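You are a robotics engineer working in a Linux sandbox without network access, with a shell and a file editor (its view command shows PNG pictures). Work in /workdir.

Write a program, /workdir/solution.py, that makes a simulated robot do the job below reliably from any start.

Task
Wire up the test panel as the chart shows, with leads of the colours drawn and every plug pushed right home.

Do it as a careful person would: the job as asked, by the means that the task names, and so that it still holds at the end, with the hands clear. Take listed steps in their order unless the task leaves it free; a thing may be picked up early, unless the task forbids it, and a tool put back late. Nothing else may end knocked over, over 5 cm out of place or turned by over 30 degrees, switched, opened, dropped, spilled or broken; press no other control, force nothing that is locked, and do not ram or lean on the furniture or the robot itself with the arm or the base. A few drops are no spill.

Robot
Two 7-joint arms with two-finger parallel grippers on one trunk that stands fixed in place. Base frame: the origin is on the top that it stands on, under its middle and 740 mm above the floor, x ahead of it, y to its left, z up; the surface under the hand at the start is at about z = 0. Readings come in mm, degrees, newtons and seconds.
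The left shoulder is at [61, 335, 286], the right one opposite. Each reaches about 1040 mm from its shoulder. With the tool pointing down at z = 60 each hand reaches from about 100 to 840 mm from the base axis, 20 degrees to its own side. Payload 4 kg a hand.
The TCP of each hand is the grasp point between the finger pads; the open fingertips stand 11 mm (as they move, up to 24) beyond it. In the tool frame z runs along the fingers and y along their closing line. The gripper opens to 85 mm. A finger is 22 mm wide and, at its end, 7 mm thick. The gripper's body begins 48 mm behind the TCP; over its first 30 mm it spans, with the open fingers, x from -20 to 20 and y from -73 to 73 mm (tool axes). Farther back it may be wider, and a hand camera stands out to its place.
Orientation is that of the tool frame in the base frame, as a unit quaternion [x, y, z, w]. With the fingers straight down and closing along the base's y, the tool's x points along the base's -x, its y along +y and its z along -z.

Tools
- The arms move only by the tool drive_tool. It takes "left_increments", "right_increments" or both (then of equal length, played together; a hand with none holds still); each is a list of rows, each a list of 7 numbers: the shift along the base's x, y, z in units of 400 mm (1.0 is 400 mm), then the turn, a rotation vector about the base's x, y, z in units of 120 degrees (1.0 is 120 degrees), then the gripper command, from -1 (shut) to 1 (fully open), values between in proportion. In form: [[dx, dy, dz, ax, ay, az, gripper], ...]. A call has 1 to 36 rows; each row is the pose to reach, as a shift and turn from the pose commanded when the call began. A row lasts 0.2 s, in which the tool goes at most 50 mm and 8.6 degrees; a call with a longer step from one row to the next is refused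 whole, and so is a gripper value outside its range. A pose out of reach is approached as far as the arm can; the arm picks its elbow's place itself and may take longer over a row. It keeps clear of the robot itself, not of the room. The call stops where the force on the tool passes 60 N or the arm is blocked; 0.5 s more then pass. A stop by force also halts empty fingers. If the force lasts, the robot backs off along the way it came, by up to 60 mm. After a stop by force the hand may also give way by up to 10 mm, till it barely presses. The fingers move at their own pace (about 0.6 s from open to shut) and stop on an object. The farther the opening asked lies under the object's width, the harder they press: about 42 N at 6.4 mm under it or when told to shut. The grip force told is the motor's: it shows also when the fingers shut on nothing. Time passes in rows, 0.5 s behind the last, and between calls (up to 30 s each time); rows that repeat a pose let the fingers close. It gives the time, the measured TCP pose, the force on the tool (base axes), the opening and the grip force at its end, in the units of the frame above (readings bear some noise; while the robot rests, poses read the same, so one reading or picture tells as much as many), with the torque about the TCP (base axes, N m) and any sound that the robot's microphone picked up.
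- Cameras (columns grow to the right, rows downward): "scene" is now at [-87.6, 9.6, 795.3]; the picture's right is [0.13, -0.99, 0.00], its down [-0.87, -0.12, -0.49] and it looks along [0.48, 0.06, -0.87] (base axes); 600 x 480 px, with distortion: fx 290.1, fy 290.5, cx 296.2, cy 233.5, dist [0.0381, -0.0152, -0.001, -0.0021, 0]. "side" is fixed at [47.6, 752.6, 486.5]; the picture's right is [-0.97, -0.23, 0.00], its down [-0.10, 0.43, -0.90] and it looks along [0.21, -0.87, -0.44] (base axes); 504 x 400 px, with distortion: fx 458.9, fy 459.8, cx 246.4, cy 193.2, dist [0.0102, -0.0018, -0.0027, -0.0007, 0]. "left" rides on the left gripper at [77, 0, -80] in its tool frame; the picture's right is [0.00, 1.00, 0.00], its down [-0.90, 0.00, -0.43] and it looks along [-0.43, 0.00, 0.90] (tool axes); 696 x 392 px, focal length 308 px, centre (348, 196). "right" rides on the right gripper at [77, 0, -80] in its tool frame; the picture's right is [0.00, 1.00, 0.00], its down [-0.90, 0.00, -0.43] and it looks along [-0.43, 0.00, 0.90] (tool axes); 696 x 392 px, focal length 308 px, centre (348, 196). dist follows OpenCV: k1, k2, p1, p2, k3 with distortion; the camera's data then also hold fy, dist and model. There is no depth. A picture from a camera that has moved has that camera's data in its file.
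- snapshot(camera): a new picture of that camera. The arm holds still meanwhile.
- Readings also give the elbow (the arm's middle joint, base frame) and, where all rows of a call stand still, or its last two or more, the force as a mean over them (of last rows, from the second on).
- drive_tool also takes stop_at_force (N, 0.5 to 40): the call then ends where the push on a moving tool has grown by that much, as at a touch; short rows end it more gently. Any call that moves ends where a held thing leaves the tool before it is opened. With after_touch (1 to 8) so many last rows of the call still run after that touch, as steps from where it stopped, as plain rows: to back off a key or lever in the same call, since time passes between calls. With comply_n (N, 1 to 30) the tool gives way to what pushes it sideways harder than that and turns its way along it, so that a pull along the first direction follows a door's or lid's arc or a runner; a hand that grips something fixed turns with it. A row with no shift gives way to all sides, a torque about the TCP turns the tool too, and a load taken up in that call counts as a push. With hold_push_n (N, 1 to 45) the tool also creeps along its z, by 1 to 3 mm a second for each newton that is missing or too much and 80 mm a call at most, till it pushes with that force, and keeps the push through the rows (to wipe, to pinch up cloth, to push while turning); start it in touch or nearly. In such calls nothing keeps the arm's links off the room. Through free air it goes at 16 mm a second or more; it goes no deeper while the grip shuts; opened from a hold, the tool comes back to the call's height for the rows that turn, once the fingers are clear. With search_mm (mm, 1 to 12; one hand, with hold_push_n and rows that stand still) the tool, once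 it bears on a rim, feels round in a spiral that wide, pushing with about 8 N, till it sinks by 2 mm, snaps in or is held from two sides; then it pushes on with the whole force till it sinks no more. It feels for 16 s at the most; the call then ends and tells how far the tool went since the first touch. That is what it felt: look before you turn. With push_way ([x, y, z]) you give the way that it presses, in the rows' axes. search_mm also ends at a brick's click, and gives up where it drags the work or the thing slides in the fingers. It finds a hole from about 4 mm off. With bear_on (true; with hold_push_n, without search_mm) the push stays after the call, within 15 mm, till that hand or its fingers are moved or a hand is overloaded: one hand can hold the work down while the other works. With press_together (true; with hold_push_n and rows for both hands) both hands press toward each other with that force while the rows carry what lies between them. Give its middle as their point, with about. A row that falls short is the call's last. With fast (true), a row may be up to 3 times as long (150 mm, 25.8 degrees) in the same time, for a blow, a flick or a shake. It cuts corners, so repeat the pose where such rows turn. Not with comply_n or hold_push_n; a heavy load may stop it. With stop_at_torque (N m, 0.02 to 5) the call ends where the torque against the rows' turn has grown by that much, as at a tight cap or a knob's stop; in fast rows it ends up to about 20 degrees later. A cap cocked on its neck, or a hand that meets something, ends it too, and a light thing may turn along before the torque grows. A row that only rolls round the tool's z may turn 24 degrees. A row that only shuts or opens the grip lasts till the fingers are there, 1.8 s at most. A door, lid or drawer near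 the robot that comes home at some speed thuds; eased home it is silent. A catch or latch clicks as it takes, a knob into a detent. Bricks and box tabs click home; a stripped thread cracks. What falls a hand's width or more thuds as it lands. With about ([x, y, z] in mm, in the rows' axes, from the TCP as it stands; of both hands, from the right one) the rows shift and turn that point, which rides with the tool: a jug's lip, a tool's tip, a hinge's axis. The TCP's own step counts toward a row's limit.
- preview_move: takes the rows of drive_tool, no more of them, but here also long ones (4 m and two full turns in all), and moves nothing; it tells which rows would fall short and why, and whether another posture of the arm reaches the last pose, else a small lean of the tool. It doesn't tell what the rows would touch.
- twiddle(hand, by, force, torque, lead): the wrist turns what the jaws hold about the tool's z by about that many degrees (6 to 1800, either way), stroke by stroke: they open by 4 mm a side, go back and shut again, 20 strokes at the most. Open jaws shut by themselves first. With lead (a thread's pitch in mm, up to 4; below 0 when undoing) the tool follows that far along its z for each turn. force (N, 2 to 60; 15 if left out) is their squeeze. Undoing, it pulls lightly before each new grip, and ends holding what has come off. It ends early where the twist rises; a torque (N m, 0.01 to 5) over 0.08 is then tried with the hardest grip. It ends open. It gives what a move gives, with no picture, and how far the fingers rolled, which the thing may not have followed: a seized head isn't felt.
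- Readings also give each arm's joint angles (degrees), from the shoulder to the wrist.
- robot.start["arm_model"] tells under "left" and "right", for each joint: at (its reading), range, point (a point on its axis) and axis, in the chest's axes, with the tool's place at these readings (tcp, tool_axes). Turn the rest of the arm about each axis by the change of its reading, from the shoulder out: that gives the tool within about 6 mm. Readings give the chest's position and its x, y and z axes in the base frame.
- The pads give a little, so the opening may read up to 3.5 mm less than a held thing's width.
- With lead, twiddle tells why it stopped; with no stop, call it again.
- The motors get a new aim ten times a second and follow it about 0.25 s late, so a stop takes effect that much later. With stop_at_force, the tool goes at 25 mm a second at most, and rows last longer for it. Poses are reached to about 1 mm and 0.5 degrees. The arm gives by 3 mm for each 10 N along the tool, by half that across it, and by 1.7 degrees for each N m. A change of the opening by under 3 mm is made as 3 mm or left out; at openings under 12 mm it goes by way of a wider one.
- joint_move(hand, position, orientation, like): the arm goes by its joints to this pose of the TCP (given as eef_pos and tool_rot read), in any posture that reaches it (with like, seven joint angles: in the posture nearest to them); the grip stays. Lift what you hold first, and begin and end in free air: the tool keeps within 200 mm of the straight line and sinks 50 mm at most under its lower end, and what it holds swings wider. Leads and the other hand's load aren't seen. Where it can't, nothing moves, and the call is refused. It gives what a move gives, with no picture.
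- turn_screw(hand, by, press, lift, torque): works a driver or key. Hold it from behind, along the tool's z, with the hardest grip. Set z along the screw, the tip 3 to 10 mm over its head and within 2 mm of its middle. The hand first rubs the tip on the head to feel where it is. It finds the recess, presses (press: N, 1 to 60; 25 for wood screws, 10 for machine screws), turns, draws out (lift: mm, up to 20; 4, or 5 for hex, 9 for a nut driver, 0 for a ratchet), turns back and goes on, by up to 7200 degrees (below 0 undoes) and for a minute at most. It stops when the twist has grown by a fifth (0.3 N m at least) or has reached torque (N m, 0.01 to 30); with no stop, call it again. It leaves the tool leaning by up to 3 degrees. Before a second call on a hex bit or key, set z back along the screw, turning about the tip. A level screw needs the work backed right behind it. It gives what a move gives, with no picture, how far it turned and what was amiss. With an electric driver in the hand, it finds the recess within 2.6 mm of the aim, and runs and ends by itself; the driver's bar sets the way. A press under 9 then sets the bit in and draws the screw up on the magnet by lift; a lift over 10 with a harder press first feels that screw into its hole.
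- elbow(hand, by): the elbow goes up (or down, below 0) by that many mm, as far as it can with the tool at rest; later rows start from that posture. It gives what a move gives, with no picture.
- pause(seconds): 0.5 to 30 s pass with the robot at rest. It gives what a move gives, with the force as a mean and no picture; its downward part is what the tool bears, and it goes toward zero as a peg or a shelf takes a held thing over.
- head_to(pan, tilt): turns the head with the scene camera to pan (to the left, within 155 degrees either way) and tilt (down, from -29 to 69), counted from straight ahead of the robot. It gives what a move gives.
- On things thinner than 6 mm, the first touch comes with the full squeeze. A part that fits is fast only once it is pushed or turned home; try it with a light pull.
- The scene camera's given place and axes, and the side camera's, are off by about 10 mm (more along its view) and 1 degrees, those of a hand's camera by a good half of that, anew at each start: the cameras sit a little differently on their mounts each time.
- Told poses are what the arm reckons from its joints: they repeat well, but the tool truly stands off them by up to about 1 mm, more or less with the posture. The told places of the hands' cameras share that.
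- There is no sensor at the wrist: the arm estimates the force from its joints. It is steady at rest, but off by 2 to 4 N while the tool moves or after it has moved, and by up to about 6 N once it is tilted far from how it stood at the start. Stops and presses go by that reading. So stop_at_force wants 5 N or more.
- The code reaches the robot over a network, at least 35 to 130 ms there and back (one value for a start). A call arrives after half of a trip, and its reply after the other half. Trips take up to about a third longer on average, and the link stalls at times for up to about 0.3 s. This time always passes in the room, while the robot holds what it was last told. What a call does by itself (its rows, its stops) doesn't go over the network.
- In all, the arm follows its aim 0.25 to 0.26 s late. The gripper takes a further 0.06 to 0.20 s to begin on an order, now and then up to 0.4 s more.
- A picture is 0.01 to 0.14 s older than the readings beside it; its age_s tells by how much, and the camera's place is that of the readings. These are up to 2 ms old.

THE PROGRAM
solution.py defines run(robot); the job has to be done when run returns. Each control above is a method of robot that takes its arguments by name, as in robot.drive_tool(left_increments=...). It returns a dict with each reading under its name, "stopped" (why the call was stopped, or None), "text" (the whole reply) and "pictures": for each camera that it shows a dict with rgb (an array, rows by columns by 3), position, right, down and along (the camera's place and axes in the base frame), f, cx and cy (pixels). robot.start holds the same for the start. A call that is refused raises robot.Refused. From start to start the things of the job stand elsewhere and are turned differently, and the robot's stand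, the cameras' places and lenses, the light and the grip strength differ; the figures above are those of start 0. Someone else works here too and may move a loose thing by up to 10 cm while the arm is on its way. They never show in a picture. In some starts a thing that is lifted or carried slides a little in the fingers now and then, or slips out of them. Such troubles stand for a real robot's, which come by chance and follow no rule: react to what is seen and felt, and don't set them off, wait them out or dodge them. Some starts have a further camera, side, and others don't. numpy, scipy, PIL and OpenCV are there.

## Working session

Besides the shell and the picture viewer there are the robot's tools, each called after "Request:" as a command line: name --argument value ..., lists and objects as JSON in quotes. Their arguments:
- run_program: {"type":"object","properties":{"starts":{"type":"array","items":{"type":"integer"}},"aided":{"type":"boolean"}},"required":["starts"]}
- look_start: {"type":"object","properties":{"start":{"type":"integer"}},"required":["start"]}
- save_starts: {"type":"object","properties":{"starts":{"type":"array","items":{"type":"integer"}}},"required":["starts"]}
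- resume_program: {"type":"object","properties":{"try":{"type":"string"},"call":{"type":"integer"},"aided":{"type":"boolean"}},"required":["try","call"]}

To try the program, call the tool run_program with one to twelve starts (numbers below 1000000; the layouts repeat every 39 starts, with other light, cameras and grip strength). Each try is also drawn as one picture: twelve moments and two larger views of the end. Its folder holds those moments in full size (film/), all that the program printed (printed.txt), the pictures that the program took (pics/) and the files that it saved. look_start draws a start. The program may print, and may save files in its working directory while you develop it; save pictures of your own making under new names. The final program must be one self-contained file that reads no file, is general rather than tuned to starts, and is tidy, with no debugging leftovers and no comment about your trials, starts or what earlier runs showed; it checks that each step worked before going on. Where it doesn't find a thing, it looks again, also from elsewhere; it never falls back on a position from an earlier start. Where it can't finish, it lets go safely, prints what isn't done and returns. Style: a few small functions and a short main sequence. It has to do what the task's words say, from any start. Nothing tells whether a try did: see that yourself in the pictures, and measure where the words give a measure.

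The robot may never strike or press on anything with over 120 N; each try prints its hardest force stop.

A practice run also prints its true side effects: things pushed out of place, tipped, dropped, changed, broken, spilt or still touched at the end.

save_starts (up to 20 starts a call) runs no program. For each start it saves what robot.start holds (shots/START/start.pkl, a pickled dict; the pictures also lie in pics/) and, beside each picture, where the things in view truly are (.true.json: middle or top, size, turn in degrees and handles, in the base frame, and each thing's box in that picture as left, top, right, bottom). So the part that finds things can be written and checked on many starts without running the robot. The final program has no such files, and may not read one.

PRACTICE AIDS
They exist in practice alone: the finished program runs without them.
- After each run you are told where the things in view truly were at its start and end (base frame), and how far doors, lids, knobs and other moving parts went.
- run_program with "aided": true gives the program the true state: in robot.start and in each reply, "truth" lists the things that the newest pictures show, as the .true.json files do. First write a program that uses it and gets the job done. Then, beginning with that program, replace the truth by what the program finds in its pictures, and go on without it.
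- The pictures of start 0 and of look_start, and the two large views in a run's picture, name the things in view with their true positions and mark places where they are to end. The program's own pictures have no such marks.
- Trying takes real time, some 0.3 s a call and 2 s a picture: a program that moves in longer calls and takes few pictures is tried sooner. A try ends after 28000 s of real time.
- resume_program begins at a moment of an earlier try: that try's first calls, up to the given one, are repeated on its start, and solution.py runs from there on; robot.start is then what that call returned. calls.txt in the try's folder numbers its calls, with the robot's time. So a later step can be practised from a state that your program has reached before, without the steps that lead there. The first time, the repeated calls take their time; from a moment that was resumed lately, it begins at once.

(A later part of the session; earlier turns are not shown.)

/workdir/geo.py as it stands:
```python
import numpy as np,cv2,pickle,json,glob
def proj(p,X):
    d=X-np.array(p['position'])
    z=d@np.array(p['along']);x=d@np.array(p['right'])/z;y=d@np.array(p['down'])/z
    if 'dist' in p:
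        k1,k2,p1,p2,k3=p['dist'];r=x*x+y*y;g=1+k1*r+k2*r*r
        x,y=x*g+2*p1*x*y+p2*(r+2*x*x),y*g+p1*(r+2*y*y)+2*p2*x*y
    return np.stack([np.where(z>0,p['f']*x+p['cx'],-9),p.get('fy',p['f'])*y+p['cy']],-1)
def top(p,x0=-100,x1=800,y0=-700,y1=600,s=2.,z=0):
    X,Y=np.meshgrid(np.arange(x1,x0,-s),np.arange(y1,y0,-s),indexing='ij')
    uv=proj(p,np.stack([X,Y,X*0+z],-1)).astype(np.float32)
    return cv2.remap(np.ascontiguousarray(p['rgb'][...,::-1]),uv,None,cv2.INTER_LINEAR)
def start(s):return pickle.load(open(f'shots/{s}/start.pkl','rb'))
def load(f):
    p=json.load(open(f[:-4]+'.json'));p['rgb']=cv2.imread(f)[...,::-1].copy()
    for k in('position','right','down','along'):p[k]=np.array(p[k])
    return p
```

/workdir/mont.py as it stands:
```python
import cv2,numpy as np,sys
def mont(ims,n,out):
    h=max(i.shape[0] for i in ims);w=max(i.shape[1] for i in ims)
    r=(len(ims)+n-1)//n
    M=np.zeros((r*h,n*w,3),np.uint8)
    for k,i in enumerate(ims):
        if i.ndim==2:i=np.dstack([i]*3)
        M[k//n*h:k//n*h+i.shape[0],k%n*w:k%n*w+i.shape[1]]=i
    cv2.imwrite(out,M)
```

View /workdir/v/m.png

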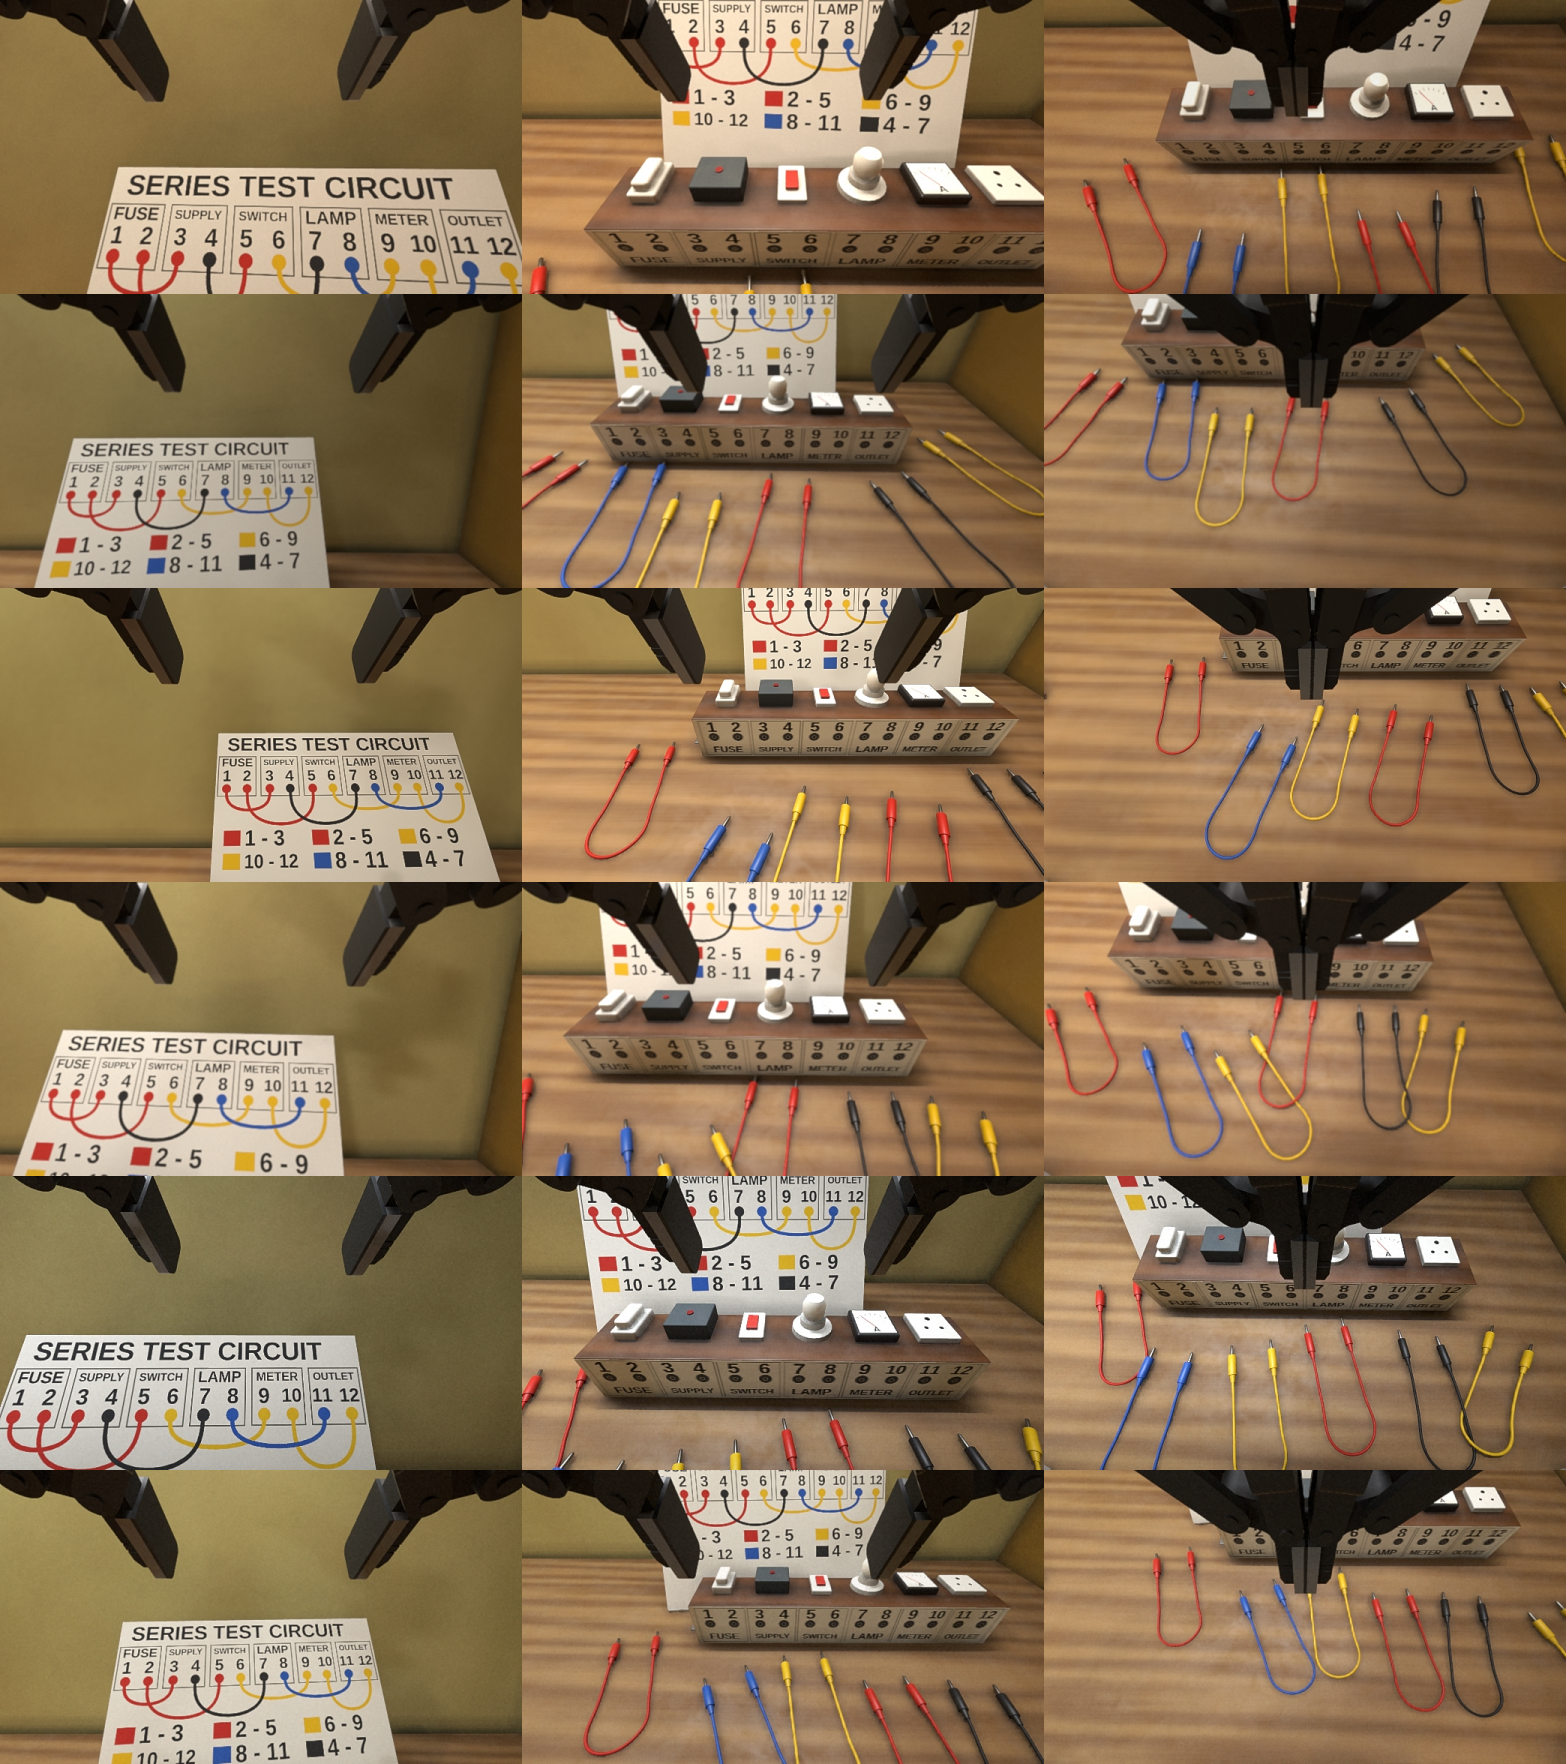

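```bash
cd /workdir && cat >> geo.py <<'E'
def truth(s):
    P={}
    for f in glob.glob(f'shots/{s%39}/pics/*.true.json'):
        for t in json.load(open(f))['things']:P[tuple(t['centre'])]=t
    return list(P.values())
E
cat > t1.py <<'E'
from geo import *;from mont import *
from scipy.spatial.transform import Rotation as Rot
np.set_printoptions(precision=2,suppress=True,linewidth=170)
H=[]
for s in [30, 10, 22, 37, 7, 3, 13, 8, 15, 21, 38, 1]:
    p=load(sorted(glob.glob(f'runs/008_start{s}/pics/*left.png'))[4])
    im=cv2.GaussianBlur(p['rgb'].astype(np.float32),(0,0),.7)
    t=np.median(im[:200].reshape(-1,3),0);o=[]
    for c in('red','yellow','blue'):
        uv=np.array([proj(p,np.array(x['centre'])) for x in truth(s) if x['name']==c+' banana plug']).round().astype(int)
        uv=uv[(uv[:,0]>0)&(uv[:,0]<695)&(uv[:,1]>0)]
        o.append(np.median(im[uv[:,1],uv[:,0]],0).round())
    print(s,t.round(),*o)
    L=np.log(im[:215]+6)-np.log(t+6)
    a=L[...,0]-L[...,1];b=L[...,1]-L[...,2]
    h=np.full((300,300,3),255,np.uint8)
    h[np.clip(160-b*85,0,299).astype(int),np.clip(120+a*110,0,299).astype(int)]=p['rgb'][:215,:,::-1]
    h[160,::4]=0;h[::4,120]=0;H.append(h)
def cam(p,c):
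    A=np.stack([p['right'],p['down'],p['along']],1);B=A@Rot.from_rotvec(c[3:6],degrees=True).as_matrix()
    return dict(p,position=p['position']+A@c[:3],right=B[:,0],down=B[:,1],along=B[:,2])
c=np.array([0.05,-1.81,-1.22,-0.26,0.12,0.3])
p=cam(load('runs/004_start0/pics/010_left.png'),c)
Z,Y=np.meshgrid(42-np.arange(-150,150)/5,-19.7-np.arange(-150,150)/5,indexing='ij')
H.append(cv2.remap(p['rgb'][...,::-1].copy(),proj(p,np.stack([Y*0+375.4,Y,Z],-1)).astype(np.float32),None,cv2.INTER_CUBIC)*2)
p=cam(load('runs/004_start0/pics/017_left.png'),c)
H.append(top(p,307-37.5,307+37.5,-11-37.5,-11+37.5,.25,6));H.append(top(p,292-37.5,292+37.5,49-37.5,49+37.5,.25,6))
for h in H[-2:]:
    for s in(-28,-18,12,28):h[150-4*s,::5]=255
mont(H,5,'v/m.png')
E
python3 t1.py
```

```text
30 [134.  94.  61.] [213.  74.  62.] [160. 124.  53.] [ 97. 115. 163.]
10 [143. 109.  77.] [191.  69.  58.] [193. 156.  47.] [ 80. 108. 179.]
22 [157. 117.  80.] [205.  60.  43.] [231. 184.  53.] [ 81. 110. 179.]
37 [161. 120.  85.] [235.  89.  70.] [251. 206.  57.] [ 88. 112. 187.]
7 [171. 127.  86.] [195. 145. 105.] [150. 110.  59.] [127. 104.  97.]
3 [123.  87.  59.] [153.  92.  63.] [165. 121.  48.] [104.  86.  84.]
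13 [153. 123.  93.] [238.  92.  85.] [236. 213.  76.] [112. 147. 225.]
8 [168. 131.  91.] [209.  89.  65.] [154. 123.  50.] [101. 122. 188.]
15 [153. 118.  85.] [174.  57.  42.] [107.  78.  47.] [ 66.  91. 160.]
21 [140. 111.  79.] [185. 110.  86.] [212. 174.  46.] [ 77.  96. 155.]
38 [152. 120.  87.] [164.  94.  77.] [167. 145.  78.] [115. 112. 133.]
1 [133.  98.  65.] [181.  65.  55.] [146. 110.  46.] [111.  98. 108.]
```

View /workdir/v/m.png

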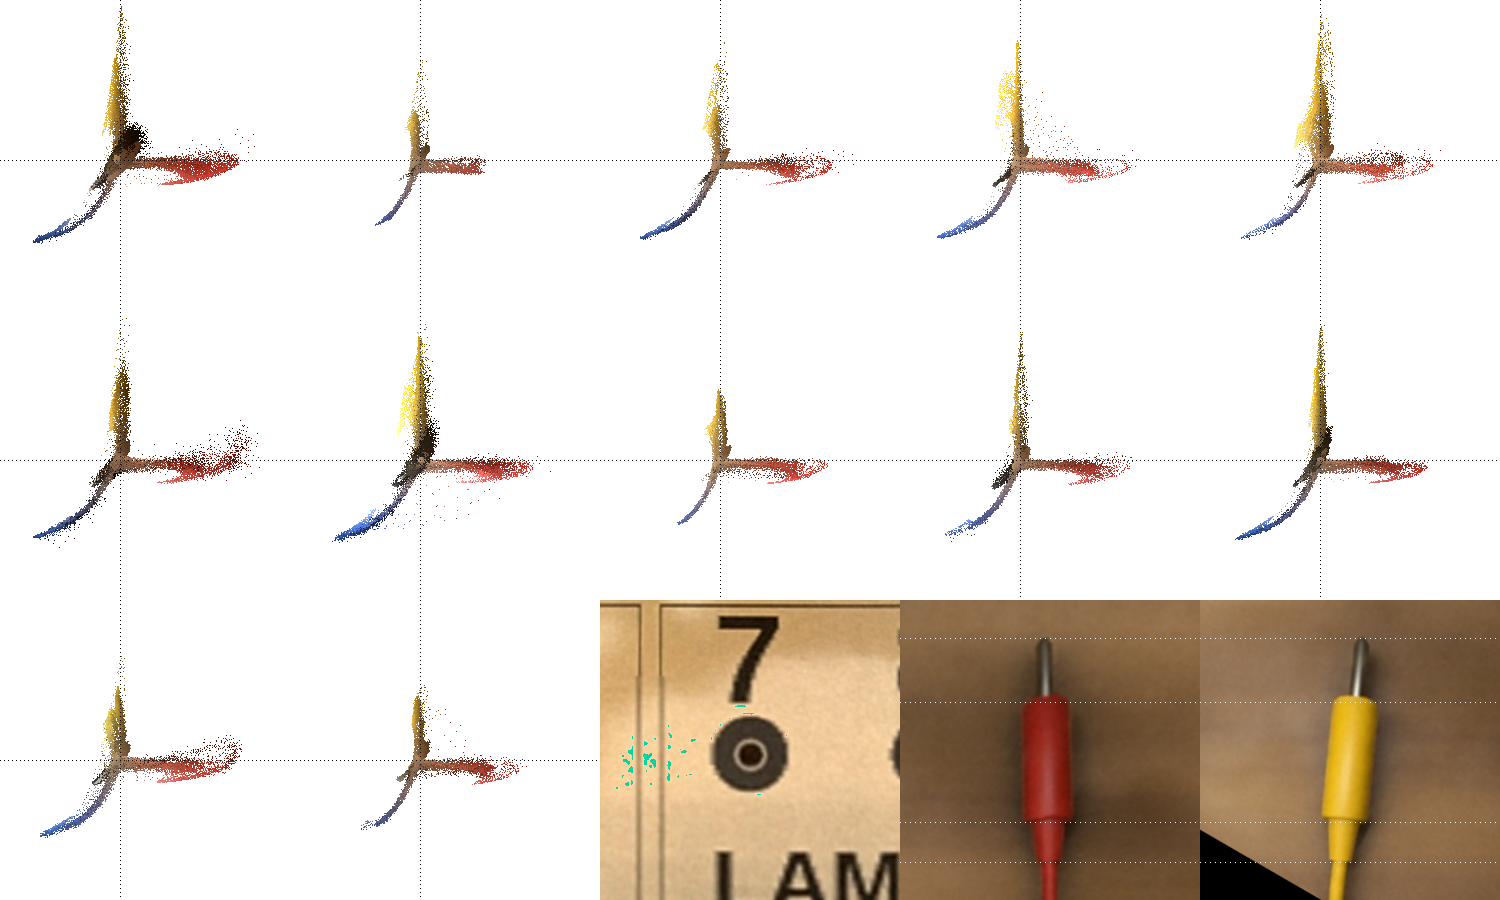

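```bash
cd /workdir && mkdir -p src && cat > src/a_base.py <<'E'
"""Wires the test panel as its chart shows, with the left arm and its hand camera.

A hand pose is [x, y, z, yaw, tilt, roll] of the point between the fingertips; a plug's pose is
[x, y, z, yaw, pitch] of its middle, with the pin ahead. Lengths are mm, angles degrees.
"""
from functools import cached_property
from itertools import combinations, product

import cv2
import numpy as np
from scipy.optimize import least_squares
from scipy.spatial.transform import Rotation

SHOULDER = np.array([61.0, 335.0, 286.0])
POST = np.array([45.0, 0.0])
GRIP_DEPTH = 19.5
WRIST_TO_GRIP = 329.0
WRIST_RANGE = (254.0, 720.0)
DOWN = Rotation.from_quat([0, 1, 0, 0])

SOCKET_HEIGHT = 42.0
SOCKET_OFFSETS = np.array([208.0 - 76 * (i // 2) - 36 * (i % 2) for i in range(12)])
PANEL_HALF_WIDTH = 232.0
PIN_TIP, BARREL_FRONT, BARREL_REAR, TAIL_END = 28.0, 12.0, -18.0, -28.0
PLUG_RADIUS = 6.0
GRIP_ON_PLUG = -6.0
INKS = {"red": (0.8, 0.2, 0.17), "yellow": (0.95, 0.75, 0.2),
        "blue": (0.18, 0.35, 0.75), "black": (0.17, 0.17, 0.17)}


class Trouble(Exception):
    """A step did not work."""


# ---------------------------------------------------------------- geometry

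def unit(vectors):
    return vectors / (np.linalg.norm(vectors, axis=-1, keepdims=True) + 1e-9)


def heading(yaw, pitch=0.0):
    yaw, pitch = np.broadcast_arrays(np.radians(yaw), np.radians(pitch))
    return np.stack([np.cos(yaw) * np.cos(pitch), np.sin(yaw) * np.cos(pitch), np.sin(pitch)], -1)


def bearing(vector):
    return np.degrees(np.arctan2(vector[1], vector[0]))


def wrap(angle, middle=0.0):
    return (angle - middle + 180) % 360 - 180 + middle


def apart(a, b):
    return np.linalg.norm(np.asarray(a)[..., :2] - np.asarray(b)[..., :2], axis=-1)


def ramp(value, low, high):
    return np.clip((value - low) / (high - low), 0, 1)


def pose_at(point, yaw=0.0, tilt=0.0, roll=0.0, z=None):
    return np.array([point[0], point[1], point[2] if z is None else z, yaw, tilt, roll], float)


def turn_of(pose):
    return Rotation.from_euler("ZYX", pose[3:] * [1, -1, 1], degrees=True)


def tool_of(pose):
    """The TCP's position and orientation for a hand pose."""
    turn = turn_of(pose)
    return pose[:3] + turn.apply([0, 0, GRIP_DEPTH]), turn * DOWN


def along_plug(plug, distance):
    return plug[:3] + np.multiply.outer(distance, heading(plug[3], plug[4]))


def within_reach(pose, may_tilt=True):
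    """The pose, leant toward or away from the shoulder as little as the arm's length needs."""
    outward = heading(bearing(pose[:3] - SHOULDER) - pose[3])[:2] * [may_tilt, 1]
    for lean in sorted(range(-28, 36), key=abs):
        leant = pose + np.r_[0, 0, 0, 0, lean * outward]
        wrist = pose[:3] + turn_of(leant).apply([0, 0, WRIST_TO_GRIP])
        if WRIST_RANGE[0] < np.linalg.norm(wrist - SHOULDER) < WRIST_RANGE[1]:
            return leant
    return leant


def finger_points(opening):
    """Corners of the left finger and its links, from the grip point (ahead, left, up)."""
    half = opening / 2
    tip = 52.65 - np.sqrt(57.15 ** 2 - (half - 6) ** 2)
    corners = [(11, half, tip), (11, half + 7, tip), (11, half + 12, tip + 20), (11, half, tip + 40),
               (14, half + 21, tip + 38), (20, half + 28, tip + 50), (20, 8, 68), (20, 66, 85)]
    return np.array([(side * x, y, z) for x, y, z in corners for side in (-1, 1)])


# ---------------------------------------------------------------- arm and camera

class View:
    """A picture of the hand camera, with the camera's corrected place."""

    def __init__(self, picture, mount, hand, opening):
        self.picture, self.hand, self.opening = picture, hand, opening
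        self.rgb = np.asarray(picture["rgb"], np.float32)
        self.remount(mount)

    def remount(self, mount):
        told = np.stack([self.picture[key] for key in ("right", "down", "along")], 1)
        self.eye = self.picture["position"] + told @ mount[:3]
        self.axes = told @ Rotation.from_rotvec(mount[3:], degrees=True).as_matrix()

    def pixels(self, points):
        local = (points - self.eye) @ self.axes
        centre = [self.picture["cx"], self.picture["cy"]]
        return self.picture["f"] * local[..., :2] / np.maximum(local[..., 2:], 1.0) + centre

    def sample(self, image, points, outside=0.0):
        """The image's values at a two-dimensional array of points of the room."""
        return cv2.remap(image, self.pixels(points).astype(np.float32), None, cv2.INTER_LINEAR,
                         borderMode=cv2.BORDER_CONSTANT, borderValue=[outside] * 4)

    def covered_by(self, points):
        mask = np.zeros(self.rgb.shape[:2], np.uint8)
        cv2.fillConvexPoly(mask, cv2.convexHull(self.pixels(points).round().astype(np.int32)), 1)
        return mask

    @cached_property
    def fingers(self):
        turn, finger = turn_of(self.hand), finger_points(self.opening)
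        left, right = (self.covered_by(self.hand[:3] + turn.apply(finger * [1, side, 1])) for side in (1, -1))
        return cv2.dilate(left | right, np.ones((7, 7), np.uint8))

    @cached_property
    def brightness(self):
        return np.log(cv2.GaussianBlur(self.rgb[..., :2].mean(2), (0, 0), 0.6) + 6)

    @cached_property
    def colours(self):
        """For each colour of lead, how surely each pixel has it, judged against the table."""
        level = np.log(cv2.GaussianBlur(self.rgb, (0, 0), 0.7) + 6)
        tints = -np.diff(level, axis=2)
        reddish, yellowish = np.moveaxis(tints - np.median(tints[:200:3, ::3], axis=(0, 1)), 2, 0)
        shade = cv2.morphologyEx(level, cv2.MORPH_BLACKHAT, np.ones((41, 41), np.uint8))
        bluish = -reddish - yellowish
        blue = ramp(bluish - 0.3 * np.minimum(shade[..., 2], 1.2), 0.35, 0.7)
        return {"red": ramp(reddish - 0.5 * np.maximum(yellowish, 0), 0.15, 0.45),
                "yellow": ramp(yellowish - 2 * reddish, 0.2, 0.55),
                "blue": blue,
                "black": ramp(shade[..., 0], 0.35, 0.8) * ramp(bluish, -0.05, 0.15) * (1 - blue)}

    @cached_property
    def slopes(self):
        smooth = cv2.GaussianBlur(self.rgb, (0, 0), 0.7)
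        light = cv2.GaussianBlur(self.rgb.mean(2), (0, 0), 4)[..., None] + 15
        return [np.gradient(smooth, axis=axis) / light for axis in (1, 0)]


class Arm:
    """The left arm: where it was told to be (aim), where it is (at), and its camera's mounting error."""

    def __init__(self, robot):
        self.robot, self.mount, self.opening = robot, np.zeros(6), 85.0
        self.aim = np.zeros(6)
        self.take_reply(robot.start)

    def take_reply(self, reply, aim=None):
        turn = Rotation.from_quat(reply["left_tool_rot"]) * DOWN.inv()
        self.at = np.r_[reply["left_eef_pos"] - turn.apply([0, 0, GRIP_DEPTH]),
                        turn.as_euler("ZYX", degrees=True) * [1, -1, 1]]
        self.at[3] = wrap(self.at[3], -60)
        self.aim = self.at.copy() if aim is None or reply["stopped"] else aim
        self.reply, self.width = reply, reply["left_width"]
        self.force = np.array(reply["left_ft_force"], float)

    def go(self, *poses, speed=240.0, opening=None, rest=0, **options):
        """Eases from pose to pose; tells whether it got through without a stop."""
        self.opening = self.opening if opening is None else opening
        path = []
        for start, end in zip((self.aim,) + poses, poses):
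            rows = 1.5 * max(np.linalg.norm((end - start)[:3]) / (0.2 * speed), np.abs(end - start)[3:].sum() / 8.4)
            share = np.linspace(0, 1, int(rows) + 2)[1:]
            path += list(start + np.outer(share ** 2 * (3 - 2 * share), end - start))
        path += path[-1:] * rest
        while path:
            far = [i for i, pose in enumerate(path) if abs(pose[3] - self.aim[3]) > 160]
            count = min(far + [36])
            if not self.drive(path[:count], options):
                return False
            path = path[count:]
        return True

    def drive(self, path, options):
        origin, facing = tool_of(self.aim)
        rows = [np.r_[(place - origin) / 400, (turn * facing.inv()).as_rotvec(degrees=True) / 120,
                      self.opening / 42.5 - 1].tolist() for place, turn in map(tool_of, path)]
        self.take_reply(self.robot.drive_tool(left_increments=rows, **options), path[-1])
        return not self.reply["stopped"]

    def grip(self, opening):
        self.go(self.aim, opening=opening, rest=2)

    def look(self):
        return View(self.robot.snapshot(camera="left")["pictures"]["left"], self.mount, self.at, self.width)


E
cat > src/b_panel.py <<'E'
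# ---------------------------------------------------------------- panel and chart

class Panel:
    """The panel's frame: x into its face, y along the sockets toward the first, z up from the table."""

    def __init__(self, x, y, yaw):
        self.origin, self.yaw = np.array([x, y, 0.0]), yaw
        self.axes = Rotation.from_euler("z", yaw, degrees=True).as_matrix()

    def point(self, x, y, z):
        return self.origin + np.stack(np.broadcast_arrays(x, y, z), -1) @ self.axes.T

    def local(self, points):
        return (points - self.origin) @ self.axes

    def socket(self, index):
        return self.point(0, SOCKET_OFFSETS[index], SOCKET_HEIGHT)

    def pose(self, x, y, z, yaw=0.0, tilt=0.0, roll=0.0):
        return pose_at(self.point(x, y, z), self.yaw + yaw, tilt, roll)


def spot_panel(view):
    """Finds the row of twelve dark discs at socket height; None if it is not in the picture."""
    xs, ys = np.arange(200.0, 640.0), np.arange(-520.0, 520.0)
    grid = np.stack(np.broadcast_arrays(xs[:, None], ys, SOCKET_HEIGHT), -1)

    def circle(radius, angles):
        return [view.sample(view.brightness, grid + radius * heading(90, a), np.nan) for a in angles]

    contrast = np.min(circle(12, (15, -40, -90, -140, 165)), 0) - np.max(circle(4.5, range(0, 360, 60)), 0)
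    disc = np.nan_to_num(np.clip(contrast, -0.1, 0.3), nan=0.05).astype(np.float32)
    disc = cv2.dilate(disc, np.ones((3, 9), np.uint8))
    best, panel = 0.12, None
    for yaw in np.arange(-15, 15.1, 0.5):
        shifts = np.outer(SOCKET_OFFSETS, heading(yaw + 90)[:2]).round().astype(int)
        score = cv2.blur(sum(np.roll(disc, -shift, (0, 1)) for shift in shifts) / 12, (5, 3))
        i, j = np.unravel_index(score.argmax(), score.shape)
        if score[i, j] > best:
            best, panel = score[i, j], Panel(xs[i], ys[j], yaw)
    return panel


def sight_sockets(view, panel, leeway):
    """The pixel of each empty socket that shows within leeway of its expected place."""
    step = 0.25
    span = np.arange(-10 - leeway, 10 + leeway + step / 2, step)
    radius = np.hypot(*np.meshgrid(*[np.arange(-10, 10 + step / 2, step)] * 2))
    pattern = (ramp(radius, 7.1, 8.3) + 0.3 * ramp(abs(radius - 2.8), 1, 0)).astype(np.float32)
    sightings = {}
    for index, offset in enumerate(SOCKET_OFFSETS):
        patch = view.sample(view.brightness, panel.point(0, offset + span, SOCKET_HEIGHT + span[:, None]))
        _, match, _, place = cv2.minMaxLoc(cv2.matchTemplate(np.exp(patch), pattern, cv2.TM_CCOEFF_NORMED))
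        y, z = np.array(place) * step - leeway
        if match > 0.88 and max(abs(y), abs(z)) < leeway:
            sightings[index] = view.pixels(panel.point(0, offset + y, SOCKET_HEIGHT + z))
    return sightings


def adjust(views, panel, mount, leeway):
    """The panel's place and the camera's mounting error that agree best with all the views."""
    sightings = [(view, seen) for view in views if (seen := sight_sockets(view, panel, leeway))]
    if len(sightings) < 0.6 * len(views):
        raise Trouble("the sockets do not show where the panel seemed to be")

    def misfit(values):
        trial, errors = Panel(*values[6:]), [values[:6] * np.repeat([0.1, 0.8], 3)]
        for view in views:
            view.remount(values[:6])
        for view, seen in sightings:
            errors.append((view.pixels(trial.socket(list(seen))) - list(seen.values())).ravel())
        return np.concatenate(errors)

    values = least_squares(misfit, np.r_[mount, panel.origin[:2], panel.yaw], loss="soft_l1", f_scale=0.5).x
    misfit(values)
    return Panel(*values[6:]), values[:6]


def chart_dots(ink):
    """The chart's twelve dots from left to right: the thick spots of ink that make an even row."""
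    depth = cv2.distanceTransform((ink.max(2) > 0.42).astype(np.uint8), cv2.DIST_L2, 5)
    for core in (4.5, 3.8, 5.3, 3.0):
        _, _, sizes, spots = cv2.connectedComponentsWithStats((depth > core).astype(np.uint8))
        spots = spots[sizes[:, 2:4].max(1) < 14]
        spots = spots[np.argsort(spots[:, 0])]
        for first, last in combinations(range(len(spots)), 2):
            way = unit(spots[last] - spots[first])
            between = spots[first:last + 1]
            row = between[abs((between - spots[first]) @ [-way[1], way[0]]) < 2.5]
            gaps = np.diff(row[:, 0])
            if len(row) == 12 and way[0] > 0.9 and gaps.min() > max(15, 0.6 * gaps.max()):
                return row
    return None


def arc_match(share, start, end):
    """How well the best half ellipse that hangs between two dots lies on ink of their colour."""
    angle = np.linspace(0.15, np.pi - 0.15, 50)[:, None]
    sags = np.array([(skew * sag, sag) for sag in range(12, 90) for skew in np.arange(-0.3, 0.31, 0.04)])
    arcs = (start + end) / 2 + np.cos(angle) * (end - start) / 2 + np.sin(angle) * sags[:, None]
    return cv2.remap(share, arcs.astype(np.float32), None, cv2.INTER_LINEAR).mean(1).max()


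def chart_links(view):
    """The links drawn on the chart as (left socket, right socket, colour); None if not all are clear."""
    rgb = cv2.GaussianBlur(view.rgb[::-1, ::-1].copy(), (0, 0), 0.6)
    ink = 1 - rgb / (cv2.morphologyEx(rgb, cv2.MORPH_CLOSE, np.ones((25, 25), np.uint8)) + 1)
    dots = chart_dots(ink * (1 - view.fingers[::-1, ::-1, None]))
    if dots is None:
        return None
    kinds = (ink @ unit(1 - np.array(list(INKS.values()))).T).argmax(2)
    dot_kinds = [kinds[round(y), round(x)] for x, y in dots]
    shares = [((kinds == kind) * ramp(ink.max(2), 0.15, 0.4)).astype(np.float32) for kind in range(len(INKS))]
    arcs = [(arc_match(shares[dot_kinds[i]], dots[i], dots[j]), i, j)
            for i, j in combinations(range(12), 2) if dot_kinds[i] == dot_kinds[j]]
    links, used = [], set()
    for match, i, j in sorted(arcs, reverse=True):
        if match > 0.65 and not used & {i, j}:
            links.append((i, j, list(INKS)[dot_kinds[i]]))
            used |= {i, j}
    return sorted(links) if len(used) == 12 else None


E
cat > dev.py <<'E'
import glob,json,sys,time
for f in sorted(glob.glob('/workdir/src/[a-y]_*.py')):exec(compile(open(f).read(),f,'exec'))
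from geo import load,truth
from mont import mont
np.set_printoptions(precision=2,suppress=True,linewidth=190)
def mkview(f,mount=np.zeros(6),opening=85):
    p=load(f);A=np.stack([p['right'],p['down'],p['along']],1)
    T=Rotation.from_matrix(A@np.array([[0,1,0],[-.9026,0,-.4305],[-.4305,0,.9026]]))
    g=p['position']+T.apply([-76.8,0,80+GRIP_DEPTH])
    return View(p,np.array(mount),np.r_[g,(T*DOWN.inv()).as_euler('ZYX',degrees=True)*[1,-1,1]],opening)
E
cat > t2.py <<'E'
exec(open('dev.py').read())
am=arc_match
for s in [30, 10, 22, 37, 7, 3, 13, 8, 15, 21, 38, 1]:
    fs=sorted(glob.glob(f'runs/008_start{s}/pics/*left.png'))[1:]
    V=[mkview(f) for f in fs];t=time.time()
    p=spot_panel(V[1]);t=time.time()-t
    q,m=adjust(V[1:],p,np.zeros(6),12)
    sc=[]
    def arc_match(*a):
        sc.append(am(*a));return sc[-1]
    l=chart_links(V[0])
    print(s,p.origin[:2],p.yaw,round(t,1),q.origin[:2],round(q.yaw,2),m,[len(sight_sockets(v,q,4)) for v in V[1:]],l and ' '.join(f'{a+1}-{b+1}{c[:3]}' for a,b,c in l),np.sort(sc)[::-1][4:8])
E
python3 t2.py
```

```text
30 [273. -53.] 0.0 0.3 [273.47 -46.03] 0.03 [-1.27  0.05  0.36  0.04  0.81  0.24] [11, 11, 12, 5] None []
10 [427.  46.] -1.0 0.3 [424.    46.89] 0.16 [ 0.02  2.6  -4.03  0.74  0.03 -0.52] [12, 9, 9, 9] 1-5red 2-3red 4-7bla 6-9yel 8-11blu 10-12yel [0.72 0.71 0.7  0.66]
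22 [ 428. -106.] -0.5 0.2 [ 423.36 -102.6 ] 0.1 [-0.25 -2.05 -0.21  0.14  0.29  0.18] [12, 9, 9, 8] 1-5red 2-3red 4-7bla 6-9yel 8-11blu 10-12yel [0.73 0.71 0.71 0.67]
37 [376.  48.] -1.0 0.3 [376.55  51.12] 0.03 [ 0.31  0.39 -0.64  0.06  0.33 -0.68] [12, 8, 9, 12] 1-3red 2-5red 4-7bla 6-9yel 8-11blu 10-12yel [0.73 0.73 0.7  0.66]
7 [373.  39.] 1.0 0.2 [376.57  47.97] 0.04 [ 0.18 -0.53 -2.58 -0.6   0.73  0.95] [12, 10, 9, 12] 1-5red 2-3red 4-7bla 6-9yel 8-11blu 10-12yel [0.74 0.73 0.73 0.68]
3 [377.  43.] 0.5 0.3 [377.33  44.11] 0.03 [ 1.21 -1.33 -7.93 -0.51 -0.27  0.3 ] [12, 10, 9, 12] 1-5red 2-3red 4-7bla 6-9yel 8-11blu 10-12yel [0.75 0.74 0.72 0.7 ]
13 [326.   3.] -1.0 0.3 [322.94   0.35] -0.03 [ 0.5  -1.77 -5.38  0.1  -0.01 -0.7 ] [12, 10, 12, 10] None [0.75 0.74 0.72 0.63]
8 [418. -53.] -0.5 0.2 [425.5  -53.32] 0.05 [ 0.36  1.67  1.97 -0.43  0.15 -0.02] [12, 9, 8, 9] 1-5red 2-3red 4-7bla 6-9yel 8-11blu 10-12yel [0.76 0.71 0.69 0.68]
15 [416. -95.] 0.0 0.2 [ 424.27 -103.3 ] -0.07 [-1.    4.1  -0.85 -0.31 -0.67 -0.03] [12, 9, 9, 9] 1-5red 2-3red 4-7bla 6-9yel 8-11blu 10-12yel [0.74 0.73 0.7  0.68]
21 [324.   1.] -1.0 0.3 [325.72   3.56] 0.06 [ 0.17  2.65 -7.62 -0.36  0.73 -0.72] [12, 10, 11, 10] None [0.75 0.71 0.63 0.62]
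38 [382.  43.] 0.0 0.3 [373.7   43.35] -0.02 [-0.17 -3.66  2.06  0.65  0.08  0.15] [12, 10, 9, 12] 1-5red 2-3red 4-7bla 6-9yel 8-11blu 10-12yel [0.74 0.73 0.71 0.67]
1 [442.   0.] -0.5 0.3 [424.23  -2.51] 0.09 [ -0.36  -5.   -12.31   1.14  -0.61  -0.15] [12, 10, 9, 10] 1-5red 2-3red 4-7bla 6-9yel 8-11blu 10-12yel [0.74 0.72 0.72 0.68]
```

```bash
cd /workdir && ls && cat src/a_base.py
```

```text
ba0.py
crop.py
dev.py
geo.py
lib0.py
mont.py
mp.py
pics
runs
shots
solution.py
src
start0
t1.py
t2.py
v
"""Wires the test panel as its chart shows, with the left arm and its hand camera.

A hand pose is [x, y, z, yaw, tilt, roll] of the point between the fingertips; a plug's pose is
[x, y, z, yaw, pitch] of its middle, with the pin ahead. Lengths are mm, angles degrees.
"""
from functools import cached_property
from itertools import combinations, product

import cv2
import numpy as np
from scipy.optimize import least_squares
from scipy.spatial.transform import Rotation

SHOULDER = np.array([61.0, 335.0, 286.0])
POST = np.array([45.0, 0.0])
GRIP_DEPTH = 19.5
WRIST_TO_GRIP = 329.0
WRIST_RANGE = (254.0, 720.0)
DOWN = Rotation.from_quat([0, 1, 0, 0])

SOCKET_HEIGHT = 42.0
SOCKET_OFFSETS = np.array([208.0 - 76 * (i // 2) - 36 * (i % 2) for i in range(12)])
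PANEL_HALF_WIDTH = 232.0
PIN_TIP, BARREL_FRONT, BARREL_REAR, TAIL_END = 28.0, 12.0, -18.0, -28.0
PLUG_RADIUS = 6.0
GRIP_ON_PLUG = -6.0
INKS = {"red": (0.8, 0.2, 0.17), "yellow": (0.95, 0.75, 0.2),
        "blue": (0.18, 0.35, 0.75), "black": (0.17, 0.17, 0.17)}


class Trouble(Exception):
    """A step did not work."""


# ---------------------------------------------------------------- geometry

def unit(vectors):
    return vectors / (np.linalg.norm(vectors, axis=-1, keepdims=True) + 1e-9)


def heading(yaw, pitch=0.0):
    yaw, pitch = np.broadcast_arrays(np.radians(yaw), np.radians(pitch))
    return np.stack([np.cos(yaw) * np.cos(pitch), np.sin(yaw) * np.cos(pitch), np.sin(pitch)], -1)


def bearing(vector):
    return np.degrees(np.arctan2(vector[1], vector[0]))


def wrap(angle, middle=0.0):
    return (angle - middle + 180) % 360 - 180 + middle


def apart(a, b):
    return np.linalg.norm(np.asarray(a)[..., :2] - np.asarray(b)[..., :2], axis=-1)


def ramp(value, low, high):
    return np.clip((value - low) / (high - low), 0, 1)


def pose_at(point, yaw=0.0, tilt=0.0, roll=0.0, z=None):
    return np.array([point[0], point[1], point[2] if z is None else z, yaw, tilt, roll], float)


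def turn_of(pose):
    return Rotation.from_euler("ZYX", pose[3:] * [1, -1, 1], degrees=True)


def tool_of(pose):
    """The TCP's position and orientation for a hand pose."""
    turn = turn_of(pose)
    return pose[:3] + turn.apply([0, 0, GRIP_DEPTH]), turn * DOWN


def along_plug(plug, distance):
    return plug[:3] + np.multiply.outer(distance, heading(plug[3], plug[4]))


def within_reach(pose, may_tilt=True):
    """The pose, leant toward or away from the shoulder as little as the arm's length needs."""
    outward = heading(bearing(pose[:3] - SHOULDER) - pose[3])[:2] * [may_tilt, 1]
    for lean in sorted(range(-28, 36), key=abs):
        leant = pose + np.r_[0, 0, 0, 0, lean * outward]
        wrist = pose[:3] + turn_of(leant).apply([0, 0, WRIST_TO_GRIP])
        if WRIST_RANGE[0] < np.linalg.norm(wrist - SHOULDER) < WRIST_RANGE[1]:
            return leant
    return leant


def finger_points(opening):
    """Corners of the left finger and its links, from the grip point (ahead, left, up)."""
    half = opening / 2
    tip = 52.65 - np.sqrt(57.15 ** 2 - (half - 6) ** 2)
    corners = [(11, half, tip), (11, half + 7, tip), (11, half + 12, tip + 20), (11, half, tip + 40),
               (14, half + 21, tip + 38), (20, half + 28, tip + 50), (20, 8, 68), (20, 66, 85)]
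    return np.array([(side * x, y, z) for x, y, z in corners for side in (-1, 1)])


# ---------------------------------------------------------------- arm and camera

class View:
    """A picture of the hand camera, with the camera's corrected place."""

    def __init__(self, picture, mount, hand, opening):
        self.picture, self.hand, self.opening = picture, hand, opening
        self.rgb = np.asarray(picture["rgb"], np.float32)
        self.remount(mount)

    def remount(self, mount):
        told = np.stack([self.picture[key] for key in ("right", "down", "along")], 1)
        self.eye = self.picture["position"] + told @ mount[:3]
        self.axes = told @ Rotation.from_rotvec(mount[3:], degrees=True).as_matrix()

    def pixels(self, points):
        local = (points - self.eye) @ self.axes
        centre = [self.picture["cx"], self.picture["cy"]]
        return self.picture["f"] * local[..., :2] / np.maximum(local[..., 2:], 1.0) + centre

    def sample(self, image, points, outside=0.0):
        """The image's values at a two-dimensional array of points of the room."""
        return cv2.remap(image, self.pixels(points).astype(np.float32), None, cv2.INTER_LINEAR,
                         borderMode=cv2.BORDER_CONSTANT, borderValue=[outside] * 4)

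    def covered_by(self, points):
        mask = np.zeros(self.rgb.shape[:2], np.uint8)
        cv2.fillConvexPoly(mask, cv2.convexHull(self.pixels(points).round().astype(np.int32)), 1)
        return mask

    @cached_property
    def fingers(self):
        turn, finger = turn_of(self.hand), finger_points(self.opening)
        left, right = (self.covered_by(self.hand[:3] + turn.apply(finger * [1, side, 1])) for side in (1, -1))
        return cv2.dilate(left | right, np.ones((7, 7), np.uint8))

    @cached_property
    def brightness(self):
        return np.log(cv2.GaussianBlur(self.rgb[..., :2].mean(2), (0, 0), 0.6) + 6)

    @cached_property
    def colours(self):
        """For each colour of lead, how surely each pixel has it, judged against the table."""
        level = np.log(cv2.GaussianBlur(self.rgb, (0, 0), 0.7) + 6)
        tints = -np.diff(level, axis=2)
        reddish, yellowish = np.moveaxis(tints - np.median(tints[:200:3, ::3], axis=(0, 1)), 2, 0)
        shade = cv2.morphologyEx(level, cv2.MORPH_BLACKHAT, np.ones((41, 41), np.uint8))
        bluish = -reddish - yellowish
        blue = ramp(bluish - 0.3 * np.minimum(shade[..., 2], 1.2), 0.35, 0.7)
        return {"red": ramp(reddish - 0.5 * np.maximum(yellowish, 0), 0.15, 0.45),
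                "yellow": ramp(yellowish - 2 * reddish, 0.2, 0.55),
                "blue": blue,
                "black": ramp(shade[..., 0], 0.35, 0.8) * ramp(bluish, -0.05, 0.15) * (1 - blue)}

    @cached_property
    def slopes(self):
        smooth = cv2.GaussianBlur(self.rgb, (0, 0), 0.7)
        light = cv2.GaussianBlur(self.rgb.mean(2), (0, 0), 4)[..., None] + 15
        return [np.gradient(smooth, axis=axis) / light for axis in (1, 0)]


class Arm:
    """The left arm: where it was told to be (aim), where it is (at), and its camera's mounting error."""

    def __init__(self, robot):
        self.robot, self.mount, self.opening = robot, np.zeros(6), 85.0
        self.aim = np.zeros(6)
        self.take_reply(robot.start)

    def take_reply(self, reply, aim=None):
        turn = Rotation.from_quat(reply["left_tool_rot"]) * DOWN.inv()
        self.at = np.r_[reply["left_eef_pos"] - turn.apply([0, 0, GRIP_DEPTH]),
                        turn.as_euler("ZYX", degrees=True) * [1, -1, 1]]
        self.at[3] = wrap(self.at[3], -60)
        self.aim = self.at.copy() if aim is None or reply["stopped"] else aim
        self.reply, self.width = reply, reply["left_width"]
        self.force = np.array(reply["left_ft_force"], float)

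    def go(self, *poses, speed=240.0, opening=None, rest=0, **options):
        """Eases from pose to pose; tells whether it got through without a stop."""
        self.opening = self.opening if opening is None else opening
        path = []
        for start, end in zip((self.aim,) + poses, poses):
            rows = 1.5 * max(np.linalg.norm((end - start)[:3]) / (0.2 * speed), np.abs(end - start)[3:].sum() / 8.4)
            share = np.linspace(0, 1, int(rows) + 2)[1:]
            path += list(start + np.outer(share ** 2 * (3 - 2 * share), end - start))
        path += path[-1:] * rest
        while path:
            far = [i for i, pose in enumerate(path) if abs(pose[3] - self.aim[3]) > 160]
            count = min(far + [36])
            if not self.drive(path[:count], options):
                return False
            path = path[count:]
        return True

    def drive(self, path, options):
        origin, facing = tool_of(self.aim)
        rows = [np.r_[(place - origin) / 400, (turn * facing.inv()).as_rotvec(degrees=True) / 120,
                      self.opening / 42.5 - 1].tolist() for place, turn in map(tool_of, path)]
        self.take_reply(self.robot.drive_tool(left_increments=rows, **options), path[-1])
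        return not self.reply["stopped"]

    def grip(self, opening):
        self.go(self.aim, opening=opening, rest=2)

    def look(self):
        return View(self.robot.snapshot(camera="left")["pictures"]["left"], self.mount, self.at, self.width)
```

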